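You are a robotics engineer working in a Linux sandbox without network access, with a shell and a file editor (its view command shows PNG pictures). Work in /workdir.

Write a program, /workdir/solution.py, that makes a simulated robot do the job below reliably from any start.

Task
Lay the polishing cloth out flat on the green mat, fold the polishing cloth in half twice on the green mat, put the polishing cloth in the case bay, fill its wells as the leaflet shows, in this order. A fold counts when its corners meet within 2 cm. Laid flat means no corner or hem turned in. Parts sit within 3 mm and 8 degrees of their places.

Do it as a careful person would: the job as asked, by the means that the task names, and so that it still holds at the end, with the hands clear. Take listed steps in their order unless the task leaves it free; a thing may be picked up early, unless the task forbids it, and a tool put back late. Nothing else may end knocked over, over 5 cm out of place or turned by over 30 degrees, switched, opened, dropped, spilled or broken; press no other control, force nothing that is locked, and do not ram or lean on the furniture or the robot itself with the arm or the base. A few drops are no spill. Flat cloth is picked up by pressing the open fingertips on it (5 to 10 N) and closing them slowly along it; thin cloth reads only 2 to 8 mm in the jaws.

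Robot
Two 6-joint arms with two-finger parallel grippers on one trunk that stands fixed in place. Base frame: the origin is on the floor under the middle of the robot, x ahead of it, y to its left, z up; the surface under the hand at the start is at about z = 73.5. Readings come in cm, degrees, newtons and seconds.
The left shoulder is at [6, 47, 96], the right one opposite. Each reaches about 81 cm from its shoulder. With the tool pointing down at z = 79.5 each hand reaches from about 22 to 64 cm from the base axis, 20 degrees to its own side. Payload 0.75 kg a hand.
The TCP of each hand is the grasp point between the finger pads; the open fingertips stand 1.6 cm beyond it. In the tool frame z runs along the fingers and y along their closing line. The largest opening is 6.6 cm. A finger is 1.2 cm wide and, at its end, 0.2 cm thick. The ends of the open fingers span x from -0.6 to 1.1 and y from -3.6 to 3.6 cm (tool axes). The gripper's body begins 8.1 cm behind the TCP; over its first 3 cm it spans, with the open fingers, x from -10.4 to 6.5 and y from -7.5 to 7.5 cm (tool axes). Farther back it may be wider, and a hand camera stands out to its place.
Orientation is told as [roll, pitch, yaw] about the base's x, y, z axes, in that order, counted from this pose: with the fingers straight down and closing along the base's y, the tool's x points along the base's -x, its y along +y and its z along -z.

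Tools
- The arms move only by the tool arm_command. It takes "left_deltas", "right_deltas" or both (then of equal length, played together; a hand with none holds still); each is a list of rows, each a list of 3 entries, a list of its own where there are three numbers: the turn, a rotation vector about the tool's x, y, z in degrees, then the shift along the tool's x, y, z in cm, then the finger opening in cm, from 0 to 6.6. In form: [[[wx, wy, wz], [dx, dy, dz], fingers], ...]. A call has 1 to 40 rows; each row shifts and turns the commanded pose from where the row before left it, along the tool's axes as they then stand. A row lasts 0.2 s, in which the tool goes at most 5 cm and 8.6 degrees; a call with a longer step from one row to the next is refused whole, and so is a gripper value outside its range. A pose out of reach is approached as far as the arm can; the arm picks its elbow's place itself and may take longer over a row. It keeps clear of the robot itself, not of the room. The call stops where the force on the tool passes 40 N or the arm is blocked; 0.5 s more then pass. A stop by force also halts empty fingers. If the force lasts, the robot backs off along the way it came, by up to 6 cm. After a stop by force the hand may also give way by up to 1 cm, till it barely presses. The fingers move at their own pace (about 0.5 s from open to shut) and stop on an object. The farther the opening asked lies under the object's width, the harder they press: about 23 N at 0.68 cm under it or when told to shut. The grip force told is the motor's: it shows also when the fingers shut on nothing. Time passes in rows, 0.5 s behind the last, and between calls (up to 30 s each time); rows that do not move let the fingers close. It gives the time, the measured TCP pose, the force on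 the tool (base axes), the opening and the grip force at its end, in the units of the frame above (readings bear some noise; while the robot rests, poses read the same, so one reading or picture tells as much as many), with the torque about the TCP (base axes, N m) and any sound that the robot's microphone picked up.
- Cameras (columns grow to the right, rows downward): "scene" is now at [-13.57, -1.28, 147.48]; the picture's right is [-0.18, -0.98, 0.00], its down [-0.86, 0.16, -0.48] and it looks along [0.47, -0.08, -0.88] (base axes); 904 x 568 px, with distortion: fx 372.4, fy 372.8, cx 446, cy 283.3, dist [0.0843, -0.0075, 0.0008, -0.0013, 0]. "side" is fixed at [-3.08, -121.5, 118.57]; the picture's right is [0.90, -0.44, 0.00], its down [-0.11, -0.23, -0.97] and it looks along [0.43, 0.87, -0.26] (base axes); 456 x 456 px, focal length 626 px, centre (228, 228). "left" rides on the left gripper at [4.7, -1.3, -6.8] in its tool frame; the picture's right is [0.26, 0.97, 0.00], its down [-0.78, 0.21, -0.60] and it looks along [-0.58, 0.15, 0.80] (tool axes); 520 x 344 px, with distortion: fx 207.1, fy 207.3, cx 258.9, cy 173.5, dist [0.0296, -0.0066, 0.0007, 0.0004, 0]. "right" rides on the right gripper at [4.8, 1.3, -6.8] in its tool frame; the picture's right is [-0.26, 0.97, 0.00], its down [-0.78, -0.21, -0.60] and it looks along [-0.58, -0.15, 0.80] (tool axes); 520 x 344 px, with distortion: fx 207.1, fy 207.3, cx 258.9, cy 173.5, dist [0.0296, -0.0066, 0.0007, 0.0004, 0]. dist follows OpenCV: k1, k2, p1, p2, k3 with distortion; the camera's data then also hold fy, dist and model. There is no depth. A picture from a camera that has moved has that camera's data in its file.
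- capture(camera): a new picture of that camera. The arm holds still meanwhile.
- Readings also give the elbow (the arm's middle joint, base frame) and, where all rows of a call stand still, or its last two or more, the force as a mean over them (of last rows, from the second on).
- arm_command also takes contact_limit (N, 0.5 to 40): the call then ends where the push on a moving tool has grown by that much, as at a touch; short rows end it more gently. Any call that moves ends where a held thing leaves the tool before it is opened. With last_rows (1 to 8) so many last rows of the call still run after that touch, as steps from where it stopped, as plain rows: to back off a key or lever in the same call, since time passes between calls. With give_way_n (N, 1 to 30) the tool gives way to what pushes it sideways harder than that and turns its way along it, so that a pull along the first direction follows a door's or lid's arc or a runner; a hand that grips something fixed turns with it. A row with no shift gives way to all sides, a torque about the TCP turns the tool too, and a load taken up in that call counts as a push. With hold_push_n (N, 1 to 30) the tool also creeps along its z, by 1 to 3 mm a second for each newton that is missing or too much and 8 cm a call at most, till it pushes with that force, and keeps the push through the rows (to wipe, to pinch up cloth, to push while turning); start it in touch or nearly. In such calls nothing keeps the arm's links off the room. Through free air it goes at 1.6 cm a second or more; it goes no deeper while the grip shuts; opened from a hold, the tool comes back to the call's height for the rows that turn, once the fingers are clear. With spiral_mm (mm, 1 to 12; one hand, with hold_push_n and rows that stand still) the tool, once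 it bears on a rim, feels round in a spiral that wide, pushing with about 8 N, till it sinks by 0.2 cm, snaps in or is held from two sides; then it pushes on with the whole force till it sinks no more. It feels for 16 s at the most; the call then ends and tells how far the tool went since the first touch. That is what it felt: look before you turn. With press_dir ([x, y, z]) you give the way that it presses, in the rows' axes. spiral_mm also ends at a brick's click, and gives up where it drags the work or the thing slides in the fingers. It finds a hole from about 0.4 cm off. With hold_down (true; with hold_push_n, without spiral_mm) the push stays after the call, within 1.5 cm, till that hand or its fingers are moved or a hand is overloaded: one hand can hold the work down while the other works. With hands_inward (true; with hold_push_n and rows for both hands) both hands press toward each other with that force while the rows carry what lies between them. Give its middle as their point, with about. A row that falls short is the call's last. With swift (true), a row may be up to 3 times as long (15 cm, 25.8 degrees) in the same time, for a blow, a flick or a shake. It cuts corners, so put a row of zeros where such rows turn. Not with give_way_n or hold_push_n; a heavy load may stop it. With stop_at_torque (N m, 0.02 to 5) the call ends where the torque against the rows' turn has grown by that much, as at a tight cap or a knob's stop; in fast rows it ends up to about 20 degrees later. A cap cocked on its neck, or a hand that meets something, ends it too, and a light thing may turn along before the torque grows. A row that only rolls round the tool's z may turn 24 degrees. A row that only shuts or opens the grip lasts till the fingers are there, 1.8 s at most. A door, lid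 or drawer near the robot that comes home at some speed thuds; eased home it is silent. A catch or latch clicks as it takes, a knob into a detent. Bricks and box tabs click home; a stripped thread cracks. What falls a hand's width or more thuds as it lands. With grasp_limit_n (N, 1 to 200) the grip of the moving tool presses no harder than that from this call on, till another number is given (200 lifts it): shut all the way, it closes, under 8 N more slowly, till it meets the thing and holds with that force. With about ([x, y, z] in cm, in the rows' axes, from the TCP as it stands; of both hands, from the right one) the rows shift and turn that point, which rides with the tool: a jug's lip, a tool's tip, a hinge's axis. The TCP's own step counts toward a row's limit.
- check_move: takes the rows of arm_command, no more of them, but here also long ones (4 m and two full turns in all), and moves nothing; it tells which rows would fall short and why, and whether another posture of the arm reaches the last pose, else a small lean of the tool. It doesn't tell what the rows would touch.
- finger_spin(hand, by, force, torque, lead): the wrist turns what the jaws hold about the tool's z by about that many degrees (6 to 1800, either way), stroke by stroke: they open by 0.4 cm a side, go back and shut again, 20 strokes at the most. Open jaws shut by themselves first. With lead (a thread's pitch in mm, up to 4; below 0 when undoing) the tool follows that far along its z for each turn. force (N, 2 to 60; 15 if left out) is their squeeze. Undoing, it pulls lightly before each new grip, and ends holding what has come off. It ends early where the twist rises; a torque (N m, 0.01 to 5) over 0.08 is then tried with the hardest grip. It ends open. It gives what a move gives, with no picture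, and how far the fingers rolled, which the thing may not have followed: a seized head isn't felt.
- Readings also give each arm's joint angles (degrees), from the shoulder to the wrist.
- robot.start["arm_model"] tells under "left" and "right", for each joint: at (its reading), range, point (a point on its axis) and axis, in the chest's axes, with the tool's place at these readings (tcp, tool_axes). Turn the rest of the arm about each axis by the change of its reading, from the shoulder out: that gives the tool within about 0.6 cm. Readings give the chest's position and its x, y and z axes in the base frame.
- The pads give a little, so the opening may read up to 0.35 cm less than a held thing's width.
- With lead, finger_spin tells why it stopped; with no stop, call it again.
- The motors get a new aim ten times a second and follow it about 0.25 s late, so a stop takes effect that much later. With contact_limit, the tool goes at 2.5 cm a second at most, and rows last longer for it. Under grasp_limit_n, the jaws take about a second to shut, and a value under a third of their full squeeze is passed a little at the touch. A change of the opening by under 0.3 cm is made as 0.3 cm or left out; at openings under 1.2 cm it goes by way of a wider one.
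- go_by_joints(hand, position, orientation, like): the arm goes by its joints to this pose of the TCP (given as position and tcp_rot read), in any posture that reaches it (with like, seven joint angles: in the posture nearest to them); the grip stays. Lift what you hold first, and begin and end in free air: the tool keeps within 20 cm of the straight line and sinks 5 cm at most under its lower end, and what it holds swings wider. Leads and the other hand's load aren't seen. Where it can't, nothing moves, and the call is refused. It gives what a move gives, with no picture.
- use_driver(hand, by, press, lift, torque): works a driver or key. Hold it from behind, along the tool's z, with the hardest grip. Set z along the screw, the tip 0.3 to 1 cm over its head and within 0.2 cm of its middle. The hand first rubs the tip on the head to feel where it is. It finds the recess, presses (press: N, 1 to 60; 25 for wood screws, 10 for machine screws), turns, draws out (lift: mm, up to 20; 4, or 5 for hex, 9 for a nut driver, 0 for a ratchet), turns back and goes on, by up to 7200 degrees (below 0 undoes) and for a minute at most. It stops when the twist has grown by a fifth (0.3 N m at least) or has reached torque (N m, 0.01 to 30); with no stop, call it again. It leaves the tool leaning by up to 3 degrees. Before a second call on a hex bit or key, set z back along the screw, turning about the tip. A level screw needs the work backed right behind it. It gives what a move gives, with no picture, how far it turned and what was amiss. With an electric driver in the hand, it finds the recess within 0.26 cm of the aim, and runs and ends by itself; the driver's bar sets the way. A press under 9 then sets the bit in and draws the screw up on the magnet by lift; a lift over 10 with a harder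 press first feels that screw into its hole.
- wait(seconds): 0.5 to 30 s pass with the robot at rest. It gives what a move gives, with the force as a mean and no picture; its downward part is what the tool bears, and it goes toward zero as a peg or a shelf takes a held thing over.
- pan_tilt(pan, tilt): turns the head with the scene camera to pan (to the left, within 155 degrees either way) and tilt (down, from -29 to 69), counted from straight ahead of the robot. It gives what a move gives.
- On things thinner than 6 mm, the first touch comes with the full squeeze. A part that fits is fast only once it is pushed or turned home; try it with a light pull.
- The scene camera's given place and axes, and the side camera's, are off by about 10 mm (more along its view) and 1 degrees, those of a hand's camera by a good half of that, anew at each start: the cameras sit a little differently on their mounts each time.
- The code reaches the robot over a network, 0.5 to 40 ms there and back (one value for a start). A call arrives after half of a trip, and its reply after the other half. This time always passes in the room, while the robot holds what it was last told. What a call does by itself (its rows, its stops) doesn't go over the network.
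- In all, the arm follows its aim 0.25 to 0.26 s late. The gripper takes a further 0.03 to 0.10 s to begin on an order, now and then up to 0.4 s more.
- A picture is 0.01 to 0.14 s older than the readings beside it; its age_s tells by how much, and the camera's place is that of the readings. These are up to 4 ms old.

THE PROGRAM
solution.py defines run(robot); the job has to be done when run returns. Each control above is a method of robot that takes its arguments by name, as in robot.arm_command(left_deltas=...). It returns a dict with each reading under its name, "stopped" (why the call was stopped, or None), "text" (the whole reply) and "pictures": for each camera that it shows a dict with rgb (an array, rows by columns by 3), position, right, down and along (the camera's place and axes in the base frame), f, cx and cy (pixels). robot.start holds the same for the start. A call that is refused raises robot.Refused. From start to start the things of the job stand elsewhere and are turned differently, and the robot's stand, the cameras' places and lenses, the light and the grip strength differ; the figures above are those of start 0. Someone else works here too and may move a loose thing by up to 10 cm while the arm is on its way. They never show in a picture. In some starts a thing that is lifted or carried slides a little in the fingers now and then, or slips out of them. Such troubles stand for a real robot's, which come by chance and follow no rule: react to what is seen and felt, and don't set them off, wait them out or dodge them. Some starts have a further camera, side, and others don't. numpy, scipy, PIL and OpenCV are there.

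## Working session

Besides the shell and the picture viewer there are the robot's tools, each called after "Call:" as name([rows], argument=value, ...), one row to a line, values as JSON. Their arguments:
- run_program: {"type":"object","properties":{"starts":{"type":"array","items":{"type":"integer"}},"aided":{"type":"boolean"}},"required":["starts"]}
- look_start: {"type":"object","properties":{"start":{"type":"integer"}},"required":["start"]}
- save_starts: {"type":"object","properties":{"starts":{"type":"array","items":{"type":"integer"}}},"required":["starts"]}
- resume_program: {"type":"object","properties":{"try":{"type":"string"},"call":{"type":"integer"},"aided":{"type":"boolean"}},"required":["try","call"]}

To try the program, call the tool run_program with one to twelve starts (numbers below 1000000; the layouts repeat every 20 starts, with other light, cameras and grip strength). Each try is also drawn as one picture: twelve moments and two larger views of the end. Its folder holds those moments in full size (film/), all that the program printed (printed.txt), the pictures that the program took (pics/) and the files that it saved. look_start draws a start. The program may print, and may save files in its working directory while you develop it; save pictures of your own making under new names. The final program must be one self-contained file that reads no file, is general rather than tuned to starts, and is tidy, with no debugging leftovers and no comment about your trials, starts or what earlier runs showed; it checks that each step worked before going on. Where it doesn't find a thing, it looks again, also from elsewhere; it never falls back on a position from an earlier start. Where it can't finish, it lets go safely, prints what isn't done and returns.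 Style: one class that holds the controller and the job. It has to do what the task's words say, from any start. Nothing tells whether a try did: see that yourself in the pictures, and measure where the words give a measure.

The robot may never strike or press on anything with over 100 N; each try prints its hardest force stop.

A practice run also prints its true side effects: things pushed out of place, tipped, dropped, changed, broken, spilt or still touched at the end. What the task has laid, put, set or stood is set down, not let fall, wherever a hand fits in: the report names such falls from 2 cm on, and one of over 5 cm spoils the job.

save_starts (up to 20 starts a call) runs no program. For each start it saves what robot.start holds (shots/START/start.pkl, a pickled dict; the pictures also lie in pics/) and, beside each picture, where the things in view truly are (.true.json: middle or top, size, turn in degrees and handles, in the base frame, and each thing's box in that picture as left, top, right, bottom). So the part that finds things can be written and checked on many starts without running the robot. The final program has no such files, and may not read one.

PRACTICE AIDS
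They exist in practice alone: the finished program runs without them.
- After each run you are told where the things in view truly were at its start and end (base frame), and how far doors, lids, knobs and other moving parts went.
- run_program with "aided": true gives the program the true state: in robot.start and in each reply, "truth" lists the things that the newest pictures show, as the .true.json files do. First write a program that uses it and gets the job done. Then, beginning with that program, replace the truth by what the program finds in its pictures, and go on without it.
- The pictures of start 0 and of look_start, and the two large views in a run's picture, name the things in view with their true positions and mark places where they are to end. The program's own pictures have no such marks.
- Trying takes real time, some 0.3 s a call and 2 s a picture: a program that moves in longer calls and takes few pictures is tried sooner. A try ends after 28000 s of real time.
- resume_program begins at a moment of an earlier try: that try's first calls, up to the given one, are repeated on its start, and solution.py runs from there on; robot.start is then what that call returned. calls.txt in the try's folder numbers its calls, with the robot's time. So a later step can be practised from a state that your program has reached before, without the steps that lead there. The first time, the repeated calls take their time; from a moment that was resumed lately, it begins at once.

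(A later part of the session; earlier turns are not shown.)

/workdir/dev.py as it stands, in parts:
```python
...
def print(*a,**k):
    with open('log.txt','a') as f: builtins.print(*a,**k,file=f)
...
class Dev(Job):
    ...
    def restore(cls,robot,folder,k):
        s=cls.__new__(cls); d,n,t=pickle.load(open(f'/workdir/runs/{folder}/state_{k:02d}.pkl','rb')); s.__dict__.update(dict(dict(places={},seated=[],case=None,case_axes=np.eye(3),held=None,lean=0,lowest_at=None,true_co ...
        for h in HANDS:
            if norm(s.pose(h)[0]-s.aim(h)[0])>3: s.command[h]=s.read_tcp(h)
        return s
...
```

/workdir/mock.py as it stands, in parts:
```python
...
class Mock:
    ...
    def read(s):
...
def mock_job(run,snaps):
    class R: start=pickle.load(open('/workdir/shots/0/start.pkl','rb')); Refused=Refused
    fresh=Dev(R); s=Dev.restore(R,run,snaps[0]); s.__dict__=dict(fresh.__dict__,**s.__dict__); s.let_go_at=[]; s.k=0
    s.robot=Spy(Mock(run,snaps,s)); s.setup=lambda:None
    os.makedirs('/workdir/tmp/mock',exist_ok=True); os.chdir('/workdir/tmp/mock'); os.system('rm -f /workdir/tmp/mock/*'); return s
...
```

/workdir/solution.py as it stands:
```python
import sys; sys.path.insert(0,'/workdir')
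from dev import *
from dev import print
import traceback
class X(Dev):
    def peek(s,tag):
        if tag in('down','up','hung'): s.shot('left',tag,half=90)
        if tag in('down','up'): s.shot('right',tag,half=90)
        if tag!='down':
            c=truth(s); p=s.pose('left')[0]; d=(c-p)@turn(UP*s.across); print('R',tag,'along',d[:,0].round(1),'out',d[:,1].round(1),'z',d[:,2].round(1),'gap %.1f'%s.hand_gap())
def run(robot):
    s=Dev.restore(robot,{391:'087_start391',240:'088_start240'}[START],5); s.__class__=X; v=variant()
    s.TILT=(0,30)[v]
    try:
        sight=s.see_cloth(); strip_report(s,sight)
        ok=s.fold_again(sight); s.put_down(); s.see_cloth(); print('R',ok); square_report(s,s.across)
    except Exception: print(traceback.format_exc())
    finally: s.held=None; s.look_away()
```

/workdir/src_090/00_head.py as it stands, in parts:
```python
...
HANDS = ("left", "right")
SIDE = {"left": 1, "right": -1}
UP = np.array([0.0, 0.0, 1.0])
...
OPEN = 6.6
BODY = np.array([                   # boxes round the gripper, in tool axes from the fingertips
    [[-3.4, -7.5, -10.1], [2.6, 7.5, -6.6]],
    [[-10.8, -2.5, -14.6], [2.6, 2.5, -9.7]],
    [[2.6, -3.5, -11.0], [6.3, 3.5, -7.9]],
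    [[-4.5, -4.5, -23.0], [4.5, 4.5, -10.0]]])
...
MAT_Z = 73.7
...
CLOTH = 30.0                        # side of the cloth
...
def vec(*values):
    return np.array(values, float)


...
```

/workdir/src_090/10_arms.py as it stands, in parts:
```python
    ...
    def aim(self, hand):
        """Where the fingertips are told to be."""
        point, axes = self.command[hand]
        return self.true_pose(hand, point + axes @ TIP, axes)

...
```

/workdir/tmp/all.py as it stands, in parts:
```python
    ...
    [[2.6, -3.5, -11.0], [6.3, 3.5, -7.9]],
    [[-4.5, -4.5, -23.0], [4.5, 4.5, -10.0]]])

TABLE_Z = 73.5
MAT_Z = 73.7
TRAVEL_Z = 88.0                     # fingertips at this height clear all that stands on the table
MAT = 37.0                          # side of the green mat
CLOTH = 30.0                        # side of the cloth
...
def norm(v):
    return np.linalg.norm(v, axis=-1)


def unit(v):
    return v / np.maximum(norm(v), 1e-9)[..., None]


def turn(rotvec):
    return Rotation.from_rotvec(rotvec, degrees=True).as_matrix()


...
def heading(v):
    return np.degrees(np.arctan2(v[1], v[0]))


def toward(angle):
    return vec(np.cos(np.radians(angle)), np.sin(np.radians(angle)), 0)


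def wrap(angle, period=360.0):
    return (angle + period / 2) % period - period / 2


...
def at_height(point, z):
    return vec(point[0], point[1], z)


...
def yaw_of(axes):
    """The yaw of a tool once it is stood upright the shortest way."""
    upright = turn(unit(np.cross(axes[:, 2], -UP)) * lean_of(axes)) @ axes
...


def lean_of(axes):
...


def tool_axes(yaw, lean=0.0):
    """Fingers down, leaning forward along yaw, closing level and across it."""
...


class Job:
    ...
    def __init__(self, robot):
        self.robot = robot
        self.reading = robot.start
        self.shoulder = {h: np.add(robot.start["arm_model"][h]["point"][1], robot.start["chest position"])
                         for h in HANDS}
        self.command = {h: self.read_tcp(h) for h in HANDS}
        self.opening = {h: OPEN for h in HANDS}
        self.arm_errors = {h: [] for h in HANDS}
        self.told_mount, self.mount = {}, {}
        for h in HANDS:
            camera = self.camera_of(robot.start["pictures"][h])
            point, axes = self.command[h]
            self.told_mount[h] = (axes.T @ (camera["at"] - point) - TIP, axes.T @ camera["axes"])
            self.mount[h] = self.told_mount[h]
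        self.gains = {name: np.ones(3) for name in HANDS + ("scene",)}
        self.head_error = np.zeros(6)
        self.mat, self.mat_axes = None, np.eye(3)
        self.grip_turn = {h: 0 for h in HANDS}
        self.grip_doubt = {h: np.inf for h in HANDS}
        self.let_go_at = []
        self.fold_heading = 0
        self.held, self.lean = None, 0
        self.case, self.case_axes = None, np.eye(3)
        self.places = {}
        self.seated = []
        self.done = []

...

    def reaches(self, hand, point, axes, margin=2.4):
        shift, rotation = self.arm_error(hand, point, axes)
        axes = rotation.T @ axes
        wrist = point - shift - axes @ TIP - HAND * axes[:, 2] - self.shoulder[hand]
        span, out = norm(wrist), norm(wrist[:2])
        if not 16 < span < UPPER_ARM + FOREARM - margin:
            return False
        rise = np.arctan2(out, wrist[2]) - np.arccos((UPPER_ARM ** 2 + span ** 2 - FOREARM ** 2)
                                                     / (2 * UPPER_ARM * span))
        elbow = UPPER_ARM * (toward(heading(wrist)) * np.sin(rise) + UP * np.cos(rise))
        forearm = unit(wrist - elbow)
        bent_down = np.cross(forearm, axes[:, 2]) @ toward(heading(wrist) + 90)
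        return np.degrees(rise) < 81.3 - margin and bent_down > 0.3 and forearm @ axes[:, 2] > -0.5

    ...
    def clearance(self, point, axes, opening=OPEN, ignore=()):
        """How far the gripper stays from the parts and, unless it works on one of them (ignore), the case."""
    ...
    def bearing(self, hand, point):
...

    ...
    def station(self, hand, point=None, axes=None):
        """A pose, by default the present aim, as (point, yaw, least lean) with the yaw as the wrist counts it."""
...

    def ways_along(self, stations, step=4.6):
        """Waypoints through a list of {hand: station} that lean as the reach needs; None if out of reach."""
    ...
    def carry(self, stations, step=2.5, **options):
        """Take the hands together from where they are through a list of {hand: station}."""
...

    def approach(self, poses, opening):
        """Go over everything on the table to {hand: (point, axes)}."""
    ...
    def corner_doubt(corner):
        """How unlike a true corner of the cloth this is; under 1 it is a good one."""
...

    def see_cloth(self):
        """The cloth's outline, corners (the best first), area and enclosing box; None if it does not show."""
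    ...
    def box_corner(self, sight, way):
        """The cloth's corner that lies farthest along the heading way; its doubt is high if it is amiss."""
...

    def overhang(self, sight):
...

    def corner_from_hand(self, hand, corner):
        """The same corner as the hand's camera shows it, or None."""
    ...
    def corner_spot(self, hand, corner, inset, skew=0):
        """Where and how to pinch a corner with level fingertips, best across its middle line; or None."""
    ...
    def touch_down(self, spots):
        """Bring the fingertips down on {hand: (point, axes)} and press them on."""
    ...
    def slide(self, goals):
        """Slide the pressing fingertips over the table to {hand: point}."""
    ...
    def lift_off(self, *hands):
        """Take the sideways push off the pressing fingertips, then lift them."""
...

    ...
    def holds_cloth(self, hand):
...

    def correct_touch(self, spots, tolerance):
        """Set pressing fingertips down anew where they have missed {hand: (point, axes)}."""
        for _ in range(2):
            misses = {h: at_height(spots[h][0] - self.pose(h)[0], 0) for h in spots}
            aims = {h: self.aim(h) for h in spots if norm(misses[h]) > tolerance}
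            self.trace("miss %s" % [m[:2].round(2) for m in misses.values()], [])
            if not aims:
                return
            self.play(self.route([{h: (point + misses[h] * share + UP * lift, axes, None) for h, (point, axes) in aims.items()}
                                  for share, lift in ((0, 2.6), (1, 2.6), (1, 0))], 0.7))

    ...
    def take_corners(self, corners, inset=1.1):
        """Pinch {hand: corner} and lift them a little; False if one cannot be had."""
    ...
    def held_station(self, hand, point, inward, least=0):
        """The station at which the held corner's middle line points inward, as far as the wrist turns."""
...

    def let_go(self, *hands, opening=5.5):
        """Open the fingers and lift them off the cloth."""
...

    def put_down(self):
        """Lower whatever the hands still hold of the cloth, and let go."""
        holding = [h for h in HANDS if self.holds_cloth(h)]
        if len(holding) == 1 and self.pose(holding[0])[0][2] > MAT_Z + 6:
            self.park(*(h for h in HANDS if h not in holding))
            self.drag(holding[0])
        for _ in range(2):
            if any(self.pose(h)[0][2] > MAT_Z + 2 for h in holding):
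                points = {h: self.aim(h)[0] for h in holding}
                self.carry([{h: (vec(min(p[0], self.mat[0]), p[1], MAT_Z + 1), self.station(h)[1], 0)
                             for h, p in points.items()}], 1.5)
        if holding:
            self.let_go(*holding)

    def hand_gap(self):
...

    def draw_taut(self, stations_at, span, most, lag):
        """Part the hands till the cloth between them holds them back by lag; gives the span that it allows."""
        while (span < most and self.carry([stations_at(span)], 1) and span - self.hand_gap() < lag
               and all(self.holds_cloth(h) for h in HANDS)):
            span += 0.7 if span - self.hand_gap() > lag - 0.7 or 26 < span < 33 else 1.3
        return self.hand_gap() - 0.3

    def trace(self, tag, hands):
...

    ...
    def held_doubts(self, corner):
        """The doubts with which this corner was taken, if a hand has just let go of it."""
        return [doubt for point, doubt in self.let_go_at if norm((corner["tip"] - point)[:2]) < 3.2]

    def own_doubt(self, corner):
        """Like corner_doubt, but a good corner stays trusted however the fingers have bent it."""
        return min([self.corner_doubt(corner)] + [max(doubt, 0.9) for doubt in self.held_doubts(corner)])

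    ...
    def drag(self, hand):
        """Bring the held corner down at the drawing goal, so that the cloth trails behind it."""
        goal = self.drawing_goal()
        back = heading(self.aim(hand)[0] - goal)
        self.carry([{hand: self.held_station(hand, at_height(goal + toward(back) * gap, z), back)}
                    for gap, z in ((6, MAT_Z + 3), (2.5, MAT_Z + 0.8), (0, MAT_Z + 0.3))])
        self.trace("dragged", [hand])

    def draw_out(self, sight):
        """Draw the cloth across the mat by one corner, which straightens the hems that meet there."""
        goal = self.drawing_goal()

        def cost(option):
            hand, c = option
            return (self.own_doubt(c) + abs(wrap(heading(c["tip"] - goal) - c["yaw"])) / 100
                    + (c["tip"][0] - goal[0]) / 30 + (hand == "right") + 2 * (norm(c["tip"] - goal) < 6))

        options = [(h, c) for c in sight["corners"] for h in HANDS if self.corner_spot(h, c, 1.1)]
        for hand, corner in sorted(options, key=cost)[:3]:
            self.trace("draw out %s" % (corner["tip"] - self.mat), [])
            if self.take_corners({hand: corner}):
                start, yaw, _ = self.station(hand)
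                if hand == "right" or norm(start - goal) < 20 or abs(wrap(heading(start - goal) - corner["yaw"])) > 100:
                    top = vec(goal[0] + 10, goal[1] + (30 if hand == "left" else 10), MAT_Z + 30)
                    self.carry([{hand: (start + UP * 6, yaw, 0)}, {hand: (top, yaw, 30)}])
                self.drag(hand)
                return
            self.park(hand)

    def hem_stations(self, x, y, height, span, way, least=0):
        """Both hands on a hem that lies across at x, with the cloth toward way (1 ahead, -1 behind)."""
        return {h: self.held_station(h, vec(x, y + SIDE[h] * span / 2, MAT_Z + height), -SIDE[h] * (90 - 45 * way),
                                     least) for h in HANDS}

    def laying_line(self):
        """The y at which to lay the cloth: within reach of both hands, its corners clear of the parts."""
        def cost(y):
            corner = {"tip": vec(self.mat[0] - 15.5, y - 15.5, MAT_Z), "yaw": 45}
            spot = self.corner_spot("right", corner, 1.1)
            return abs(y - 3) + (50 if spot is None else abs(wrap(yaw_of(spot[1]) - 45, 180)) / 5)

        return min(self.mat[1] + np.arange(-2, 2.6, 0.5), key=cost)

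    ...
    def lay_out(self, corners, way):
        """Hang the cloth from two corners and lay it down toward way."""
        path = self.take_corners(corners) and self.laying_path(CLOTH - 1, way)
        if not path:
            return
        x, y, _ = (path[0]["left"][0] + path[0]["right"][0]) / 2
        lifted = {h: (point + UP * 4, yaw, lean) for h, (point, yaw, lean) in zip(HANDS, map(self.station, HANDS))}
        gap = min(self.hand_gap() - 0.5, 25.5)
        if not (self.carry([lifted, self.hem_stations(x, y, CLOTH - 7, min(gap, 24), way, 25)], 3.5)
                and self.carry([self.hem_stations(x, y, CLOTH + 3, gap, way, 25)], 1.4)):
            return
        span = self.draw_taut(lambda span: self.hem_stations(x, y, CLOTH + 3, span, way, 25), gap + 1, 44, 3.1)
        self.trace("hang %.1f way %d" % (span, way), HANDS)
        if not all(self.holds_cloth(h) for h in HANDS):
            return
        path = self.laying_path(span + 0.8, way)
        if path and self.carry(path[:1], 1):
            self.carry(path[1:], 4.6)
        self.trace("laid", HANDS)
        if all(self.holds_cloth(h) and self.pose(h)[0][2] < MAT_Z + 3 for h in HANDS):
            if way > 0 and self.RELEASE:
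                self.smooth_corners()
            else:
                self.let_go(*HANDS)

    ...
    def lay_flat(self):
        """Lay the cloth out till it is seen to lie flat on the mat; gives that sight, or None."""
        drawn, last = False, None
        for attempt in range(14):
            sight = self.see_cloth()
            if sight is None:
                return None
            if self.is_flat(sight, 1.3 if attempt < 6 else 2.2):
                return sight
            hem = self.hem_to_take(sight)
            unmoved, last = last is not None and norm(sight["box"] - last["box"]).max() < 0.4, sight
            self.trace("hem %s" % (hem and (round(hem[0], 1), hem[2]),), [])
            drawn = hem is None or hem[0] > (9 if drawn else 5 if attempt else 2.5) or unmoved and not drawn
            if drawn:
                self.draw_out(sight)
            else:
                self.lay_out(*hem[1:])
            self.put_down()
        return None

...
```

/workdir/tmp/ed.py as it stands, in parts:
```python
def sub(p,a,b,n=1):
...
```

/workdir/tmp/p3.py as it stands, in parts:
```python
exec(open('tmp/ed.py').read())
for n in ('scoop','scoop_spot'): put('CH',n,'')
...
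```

```bash
cd /workdir; cat > src/45_flat.py <<'E'

    # ----------------------------------------------------- laying it out flat

    def laying_line(self):
        """The y at which to lay the cloth: within reach of both hands, its corners clear of the parts."""
        def cost(y):
            corner = {"tip": vec(self.mat[0] - 15.5, y - 15.5, MAT_Z), "yaw": 45}
            spot = self.corner_spot("right", corner, 1.1)
            return (abs(y - 3) + 4 * max(0, self.mat[0] + 12 - self.farthest_hem(y))
                    + (20 if spot is None else abs(wrap(yaw_of(spot[1]) - 45, 180)) / 10))

        return min(self.mat[1] + np.arange(-2.5, 2.6, 0.5), key=cost)

    def farthest_hem(self, y):
        """The x up to which both hands can stroke out the far corners of a cloth whose middle is at y."""
        for x in self.mat[0] + np.arange(13, 0, -0.5):
            points = {h: vec(x - 0.9, y + SIDE[h] * (CLOTH / 2 - 0.9), MAT_Z) for h in HANDS}
            if all(self.sliding_axes(h, point, point) is not None for h, point in points.items()):
                break
        return x

    def square_corners(self, sight):
        """The corners of a cloth that lies about square: far left, near left, near right, far right."""
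        return [self.box_corner(sight, way) for way in (45, 135, 225, 315)]

    def is_flat(self, sight, lenience=0):
        corners = self.square_corners(sight)
        tips = np.array([c["tip"] for c in corners])
        hems = norm(tips - np.roll(tips, 1, 0))
        out_of_reach = max(0, self.mat[0] + 12.5 - self.farthest_hem(tips[:, 1].mean()))
        self.trace("flat? area %.0f hems %s doubts %s over %.1f/%.1f" % (sight["area"], hems.round(1), np.round([self.corner_doubt(c) for c in corners], 1), self.overhang(sight), out_of_reach), [])
        return (sight["area"] > 850 - 25 * lenience and hems.min() > 28.5 - lenience
                and max(map(self.corner_doubt, corners)) < 1.2 + lenience
                and self.overhang(sight) < 0.5 + out_of_reach + lenience and abs(wrap(heading(tips[0] - tips[1]))) < 20)

    def is_nearly_flat(self, sight):
        """Whether only the far corners, which the hands have held, lie a little short."""
        corners = self.square_corners(sight)
        tips = np.array([c["tip"] for c in corners])
        return (sight["area"] > 740 and norm(tips - np.roll(tips, 1, 0)).min() > 25
                and max(map(self.corner_doubt, corners[1:3])) < 1.5 and max(map(self.own_doubt, corners[::3])) < 2.5)

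    def held_doubts(self, corner):
        """The doubts with which this corner was taken, if a hand has just let go of it."""
        return [doubt for point, doubt in self.let_go_at if norm((corner["tip"] - point)[:2]) < 3.2]

    def own_doubt(self, corner):
        """Like corner_doubt, but a good corner stays trusted however the fingers have bent it."""
        return min([self.corner_doubt(corner), 4] + [max(doubt, 0.9) for doubt in self.held_doubts(corner)])

    def drawing_goal(self):
        return vec(np.clip(self.mat[0] - 13, 34, 39), np.clip(self.mat[1] - 12, -5, 4), MAT_Z)

    def drag(self, hand, lift):
        """Bring the held corner down at the drawing goal, so that the cloth trails behind it.

        With lift, the cloth is first hung up and taken out over the mat.
        """
        goal = self.drawing_goal()
        if lift:
            point, yaw, _ = self.station(hand)
            top = goal + (vec(14, 30, 30) if hand == "left" else vec(17, 12, 34))
            self.carry([{hand: (at_height(point, MAT_Z + 34), yaw, 0)}, {hand: (top, yaw, 30)}])
        back = heading(self.aim(hand)[0] - goal)
        self.carry([{hand: self.held_station(hand, at_height(goal + toward(back) * gap, z), back)}
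                    for gap, z in ((6, MAT_Z + 3), (2.5, MAT_Z + 0.8), (0, MAT_Z + 0.3))])
        self.trace("dragged", [hand])

    def draw_out(self, sight):
        """Draw the cloth across the mat by one corner, which straightens the hems that meet there."""
        goal = self.drawing_goal()

        def cost(option):
            hand, c = option
            tried = sum(norm(c["tip"] - tip) < 2.5 for tip in self.drawn_by)
            return (min(self.corner_doubt(c), 4) / 2 + (hand == "right") + 2 * tried
                    + max(0, (c["tip"] - goal) @ vec(1, 0.8, 0) - 14) / 3 + 2 * (norm(c["tip"] - goal) < 6))

        options = [(h, c) for c in sight["corners"] for h in HANDS if self.corner_spot(h, c, 1.1)]
        if options:
            hand, corner = min(options, key=cost)
            self.drawn_by.append(corner["tip"])
            self.trace("draw out %s" % (corner["tip"] - self.mat), [])
            if self.take_corners({hand: corner}):
                way = corner["tip"] - goal
                self.drag(hand, hand == "right" or norm(way) < 12 or abs(wrap(heading(way) - corner["yaw"])) > 110)

    def hem_to_take(self, sight, wish, weight):
        """The two corners that look most like the ends of one hem: (cost, corners, way); or None.

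        The way is 1 where the cloth lies ahead of that hem and -1 where behind; one against the wish costs weight.
        """
        within = {h: [c for c in sight["corners"] if self.corner_spot(h, c, 1.1)] for h in HANDS}
        options = []
        for left in within["left"]:
            for right in within["right"]:
                hem = left["tip"] - right["tip"]
                if norm(hem) < 16 or abs(wrap(heading(hem) - 90)) > 75:
                    continue
                line = right["tip"] + hem * np.linspace(0.1, 0.9, 9)[:, None]
                astray = norm(line[:, None] - sight["outline"]).min(1).max()
                way = -np.sign(np.cross(hem, sight["outline"].mean(0) - right["tip"])[2])
                cost = (self.own_doubt(left) + self.own_doubt(right) + astray / 2 + abs(norm(hem) - 28.5) / 3
                        + 3 * (norm(hem) > CLOTH + 1.5) + weight * (way != wish))
                options.append((cost, {"left": left, "right": right}, way))
        return min(options, key=lambda option: option[0], default=None)

    def hem_stations(self, x, y, height, span, way, least=0):
        """Both hands on a hem that lies across at x, with the cloth toward way (1 ahead, -1 behind)."""
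        return {h: self.held_station(h, vec(x, y + SIDE[h] * span / 2, MAT_Z + height), -SIDE[h] * (90 - 45 * way),
                                     least) for h in HANDS}

    def laying_path(self, span, way):
        """The stations that lay the cloth down from its hanging height, trailing toward way; or None.

        Trailing behind, it is let down beside the table and drawn up over the edge, which smooths it. Trailing
        ahead, it is swung out and drawn a long way, which unrolls whatever is turned under.
        """
        y, height, x = self.laying_line(), CLOTH + 2.5, self.mat[0]
        far, brink = min(x + 10.5, self.farthest_hem(y) - 2.5), x - TABLE_EDGE - 4
        for short in np.arange(0, 15, 0.5):
            if way < 0:
                steps = ((x - 14, height, 25), (brink, height, 10), (brink, 20, 0), (brink + 12, 10, 0),
                         (far - short - 9, 3, 0), (far - short - 2, 1, 0), (far - short, 0.5, 0))
            else:
                out, near = x + 15 - short, max(brink + 1, 23)
                steps = ((out - 12, height, 25), (out, height, 25), (out - 10, 24, 20), (near + 5, 10, 0),
                         (near, 5, 0), (near, 1.5, 0))
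            path = [self.hem_stations(at, y + max(0, span - CLOTH) / 2, z, span, way, lean) for at, z, lean in steps]
            if self.ways_along(path[:2], 1) and self.ways_along(path[-2:], 1) and self.ways_along(path, 2):
                return path
        return None

    def lay_out(self, corners, way):
        """Hang the cloth from two corners and lay it down trailing toward way; True if it was laid."""
        path = self.take_corners(corners) and self.laying_path(CLOTH - 1, way)
        if not path:
            return False
        x, y, _ = (path[0]["left"][0] + path[0]["right"][0]) / 2
        lifted = {h: (point + UP * 4, yaw, lean) for h, (point, yaw, lean) in zip(HANDS, map(self.station, HANDS))}
        gap = min(self.hand_gap() - 0.5, 25.5)
        if not (self.carry([lifted, self.hem_stations(x, y, CLOTH - 7, min(gap, 24), way, 25)], 3.5)
                and self.carry([self.hem_stations(x, y, CLOTH + 3, gap, way, 25)], 1.4)):
            return False
        span = self.draw_taut(lambda span: self.hem_stations(x, y, CLOTH + 3, span, way, 25), gap + 1, 44, 3.1)
        self.trace("hang %.1f way %d" % (span, way), HANDS)
        path = self.holds_all() and self.laying_path(span + 0.8, way)
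        legs = path and (((path[:3], 3), (path[3:], 2.2)) if way < 0 else ((path[:1], 1), (path[1:3], 4.6), (path[3:], 2.2)))
        if not (legs and all(self.carry(*leg) and self.holds_all() for leg in legs)):
            return False
        self.trace("laid", HANDS)
        self.let_go(*HANDS, opening=self.RELEASE)
        return True

    RELEASE, PULL_IN = 3.6, 1.3

    def sliding_axes(self, hand, start, end):
        """Tool axes with which the shut fingertips can stroke the mat from start to end; or None."""
        far = max(start, end, key=lambda p: norm(p - self.shoulder[hand]))
        out = self.bearing(hand, far)
        for change in sorted(range(-90, 91, 30), key=abs):
            for lean in range(0, 47, 2):
                axes = turn(toward(out - 90) * lean) @ tool_axes(out + change)
                if self.reaches(hand, far - UP * 1.2, axes, 1.5):
                    if min(self.clearance(p, axes, 0) for p in (start, end)) > 0.8:
                        return axes
                    break
        return None

    def pull_corners(self, sight):
        """Stroke the far corners out to where the near hem says that they belong, the whole cloth onto the mat."""
        far_left, near_left, near_right, far_right = self.square_corners(sight)
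        corners, middle = {"left": far_left, "right": far_right}, (near_left["tip"] + near_right["tip"]) / 2
        across = unit(at_height(near_left["tip"] - near_right["tip"], 0))
        ahead = np.cross(across, UP)

        def strokes():
            starts = {h: at_height(c["tip"] + toward(c["yaw"]) * self.PULL_IN, MAT_Z) for h, c in corners.items()}
            wanted = self.mat[0] - 17.7 - min(near_left["tip"][0], near_right["tip"][0])
            for more in np.arange(max(0.5, wanted), -1.6, -0.5):
                ends = {h: at_height(middle + ahead * (CLOTH - 0.3 + more) + across * SIDE[h] * (CLOTH / 2 + 0.2)
                                     - unit(ahead + across * SIDE[h]) * self.PULL_IN, MAT_Z) for h in HANDS}
                axes = {h: self.sliding_axes(h, starts[h], ends[h]) for h in HANDS}
                if all(a is not None for a in axes.values()):
                    return {h: (starts[h] + UP * (0.1 + 0.49 * np.sin(np.radians(lean_of(axes[h])))), axes[h], ends[h])
                            for h in HANDS}
            return None

        plan = strokes()
        if plan is None:
            return
        self.approach({h: (point + UP * 6, axes) for h, (point, axes, _) in plan.items()}, OPEN)
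        corners = {h: self.corner_from_hand(h, corners[h]) or corners[h] for h in HANDS}
        plan = strokes() or plan
        self.approach({h: (point + UP * 4.5, axes) for h, (point, axes, _) in plan.items()}, 0)
        self.touch_down({h: plan[h][:2] for h in HANDS})
        self.correct_touch({h: plan[h][:2] for h in HANDS}, 0.45)
        self.slide({h: plan[h][2] for h in HANDS})
        self.lift_off(*HANDS)

    def lay_flat(self):
        """Lay the cloth out till it is seen to lie flat on the mat; gives that sight, or None."""
        laid, drawn, pulls = 0, False, 0
        for attempt in range(24):
            sight = self.see_cloth()
            if sight is None:
                return None
            if self.is_flat(sight, 0.5 * (attempt // 8)):
                return sight
            if laid < 0 and pulls < 2 and self.is_nearly_flat(sight):
                pulls += 1
                self.pull_corners(sight)
                continue
            hem = self.hem_to_take(sight, -laid or -1, 6 if laid else 2)
            self.trace("hem %s" % (hem and (round(hem[0], 1), hem[2]),), [])
            drawn = hem is None or hem[0] > (9 if drawn else 6 if attempt else 2.5)
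            laid, pulls = 0, 0
            if drawn:
                self.draw_out(sight)
            elif self.lay_out(*hem[1:]):
                laid = hem[2]
            self.put_down()
        return None
E
cat > tmp/e.py <<'E'
exec(open('tmp/ed.py').read())
sub('H','MAT = 37.0 ','TABLE_EDGE = 24.0                   # from the mat\'s middle toward the robot\nMAT = 37.0 ')
sub('H','''        self.let_go_at = []
''','''        self.let_go_at, self.drawn_by = [], []
''')
sub('H','''TABLE_Z = 73.5''','''BODY_CORNERS = np.array([[box[i, 0], box[j, 1], box[k, 2]] for box in BODY for i, j, k in np.ndindex(2, 2, 2)])

TABLE_Z = 73.5''')
sub('H','''[4.5, 4.5, -10.0]]])

''','''[4.5, 4.5, -10.0]]])
''')
sub('A','''    def reaches(self, hand, point, axes, margin=2.4):
''','''    def reaches(self, hand, point, axes, margin=2.4):
        """Whether the arm gets there, margin within its limits and with the gripper's body over the table."""
        if max(point[2], MAT_Z) + (BODY_CORNERS @ axes[2]).min() < MAT_Z + 0.3:
            return False
''')
sub('CH','''    def correct_touch(''','''    def holds_all(self):
        return all(map(self.holds_cloth, HANDS))

    def correct_touch(''')
sub('CH','''            self.drag(holding[0])''','''            self.drag(holding[0], True)''')
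sub('CH','''        while (span < most and self.carry([stations_at(span)], 1) and span - self.hand_gap() < lag
               and all(self.holds_cloth(h) for h in HANDS)):''','''        while span < most and self.carry([stations_at(span)], 1) and span - self.hand_gap() < lag and self.holds_all():''')
sub('FO','all(self.holds_cloth(h) for h in HANDS)','self.holds_all()')
E
python3 tmp/e.py; cat > tmp/k.py <<'E'
import sys; sys.path.insert(0,'/workdir')
from mock import *
import glob,time
seen=set()
for f in sorted(glob.glob('/workdir/runs/07[789]*')+glob.glob('/workdir/runs/08[01]*')):
    run=os.path.basename(f)
    if not os.path.exists(f+'/snap_01.pkl'): continue
    out=[]
    for k in (0,1):
        s=mock_job(run,[k,k]); s.let_go_at=Dev.restore(s.robot.r,run,k).__dict__.get('let_go_at',[]); s.snap=lambda *a:None; t=time.time()
        sight=s.see_cloth(); c=s.robot.r.snaps[0][4]
        def which(k): d=norm((c-k['tip'])[:,:2]); return '%d(%.1f d%.1f)'%(d.argmin(),d.min(),s.own_doubt(k))
        if k==0:
            got=[]; s.take_corners=lambda cs:got.append(cs) or True; s.drag=lambda h,l:got.append(l); s.draw_out(sight); hem=s.hem_to_take(sight,-1,2)
            out.append('%s %s lift %s hem %s'%(list(got[0])[0][0],which(list(got[0].values())[0]),got[1],hem and round(hem[0],1)))
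        else:
            hem=s.hem_to_take(sight,-1,2); out.append('| none' if hem is None else '| cost %.1f way %d L %s R %s'%(hem[0],hem[2],which(hem[1]['left']),which(hem[1]['right'])))
    y=s.laying_line(); print(run,'lay',int(run.split('start')[1])%20,*out,'y %.1f far %.1f t %.1f'%(y-s.mat[1],s.farthest_hem(y)-s.mat[0],time.time()-t))
E
python3 tmp/k.py 2>&1 | cut -c1-200
```

```text
Traceback (most recent call last):
  File "/workdir/tmp/k.py", line 17, in <module>
    hem=s.hem_to_take(sight,-1,2); out.append('| none' if hem is None else '| cost %.1f way %d L %s R %s'%(hem[0],hem[2],which(hem[1]['left']),which(hem[1]['right'])))
  File "/workdir/tmp/all.py", line 1027, in hem_to_take
    cost = (self.own_doubt(left) + self.own_doubt(right) + astray / 2 + abs(norm(hem) - 28.5) / 3
            ~~~~~~~~~~~~~~^^^^^^
  File "/workdir/tmp/all.py", line 973, in own_doubt
    return min([self.corner_doubt(corner), 4] + [max(doubt, 0.9) for doubt in self.held_doubts(corner)])
                                                                              ~~~~~~~~~~~~~~~~^^^^^^^^
  File "/workdir/tmp/all.py", line 969, in held_doubts
    return [doubt for point, doubt in self.let_go_at if norm((corner["tip"] - point)[:2]) < 3.2]
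                      ^^^^^^^^^^^^
ValueError: too many values to unpack (expected 2)
```

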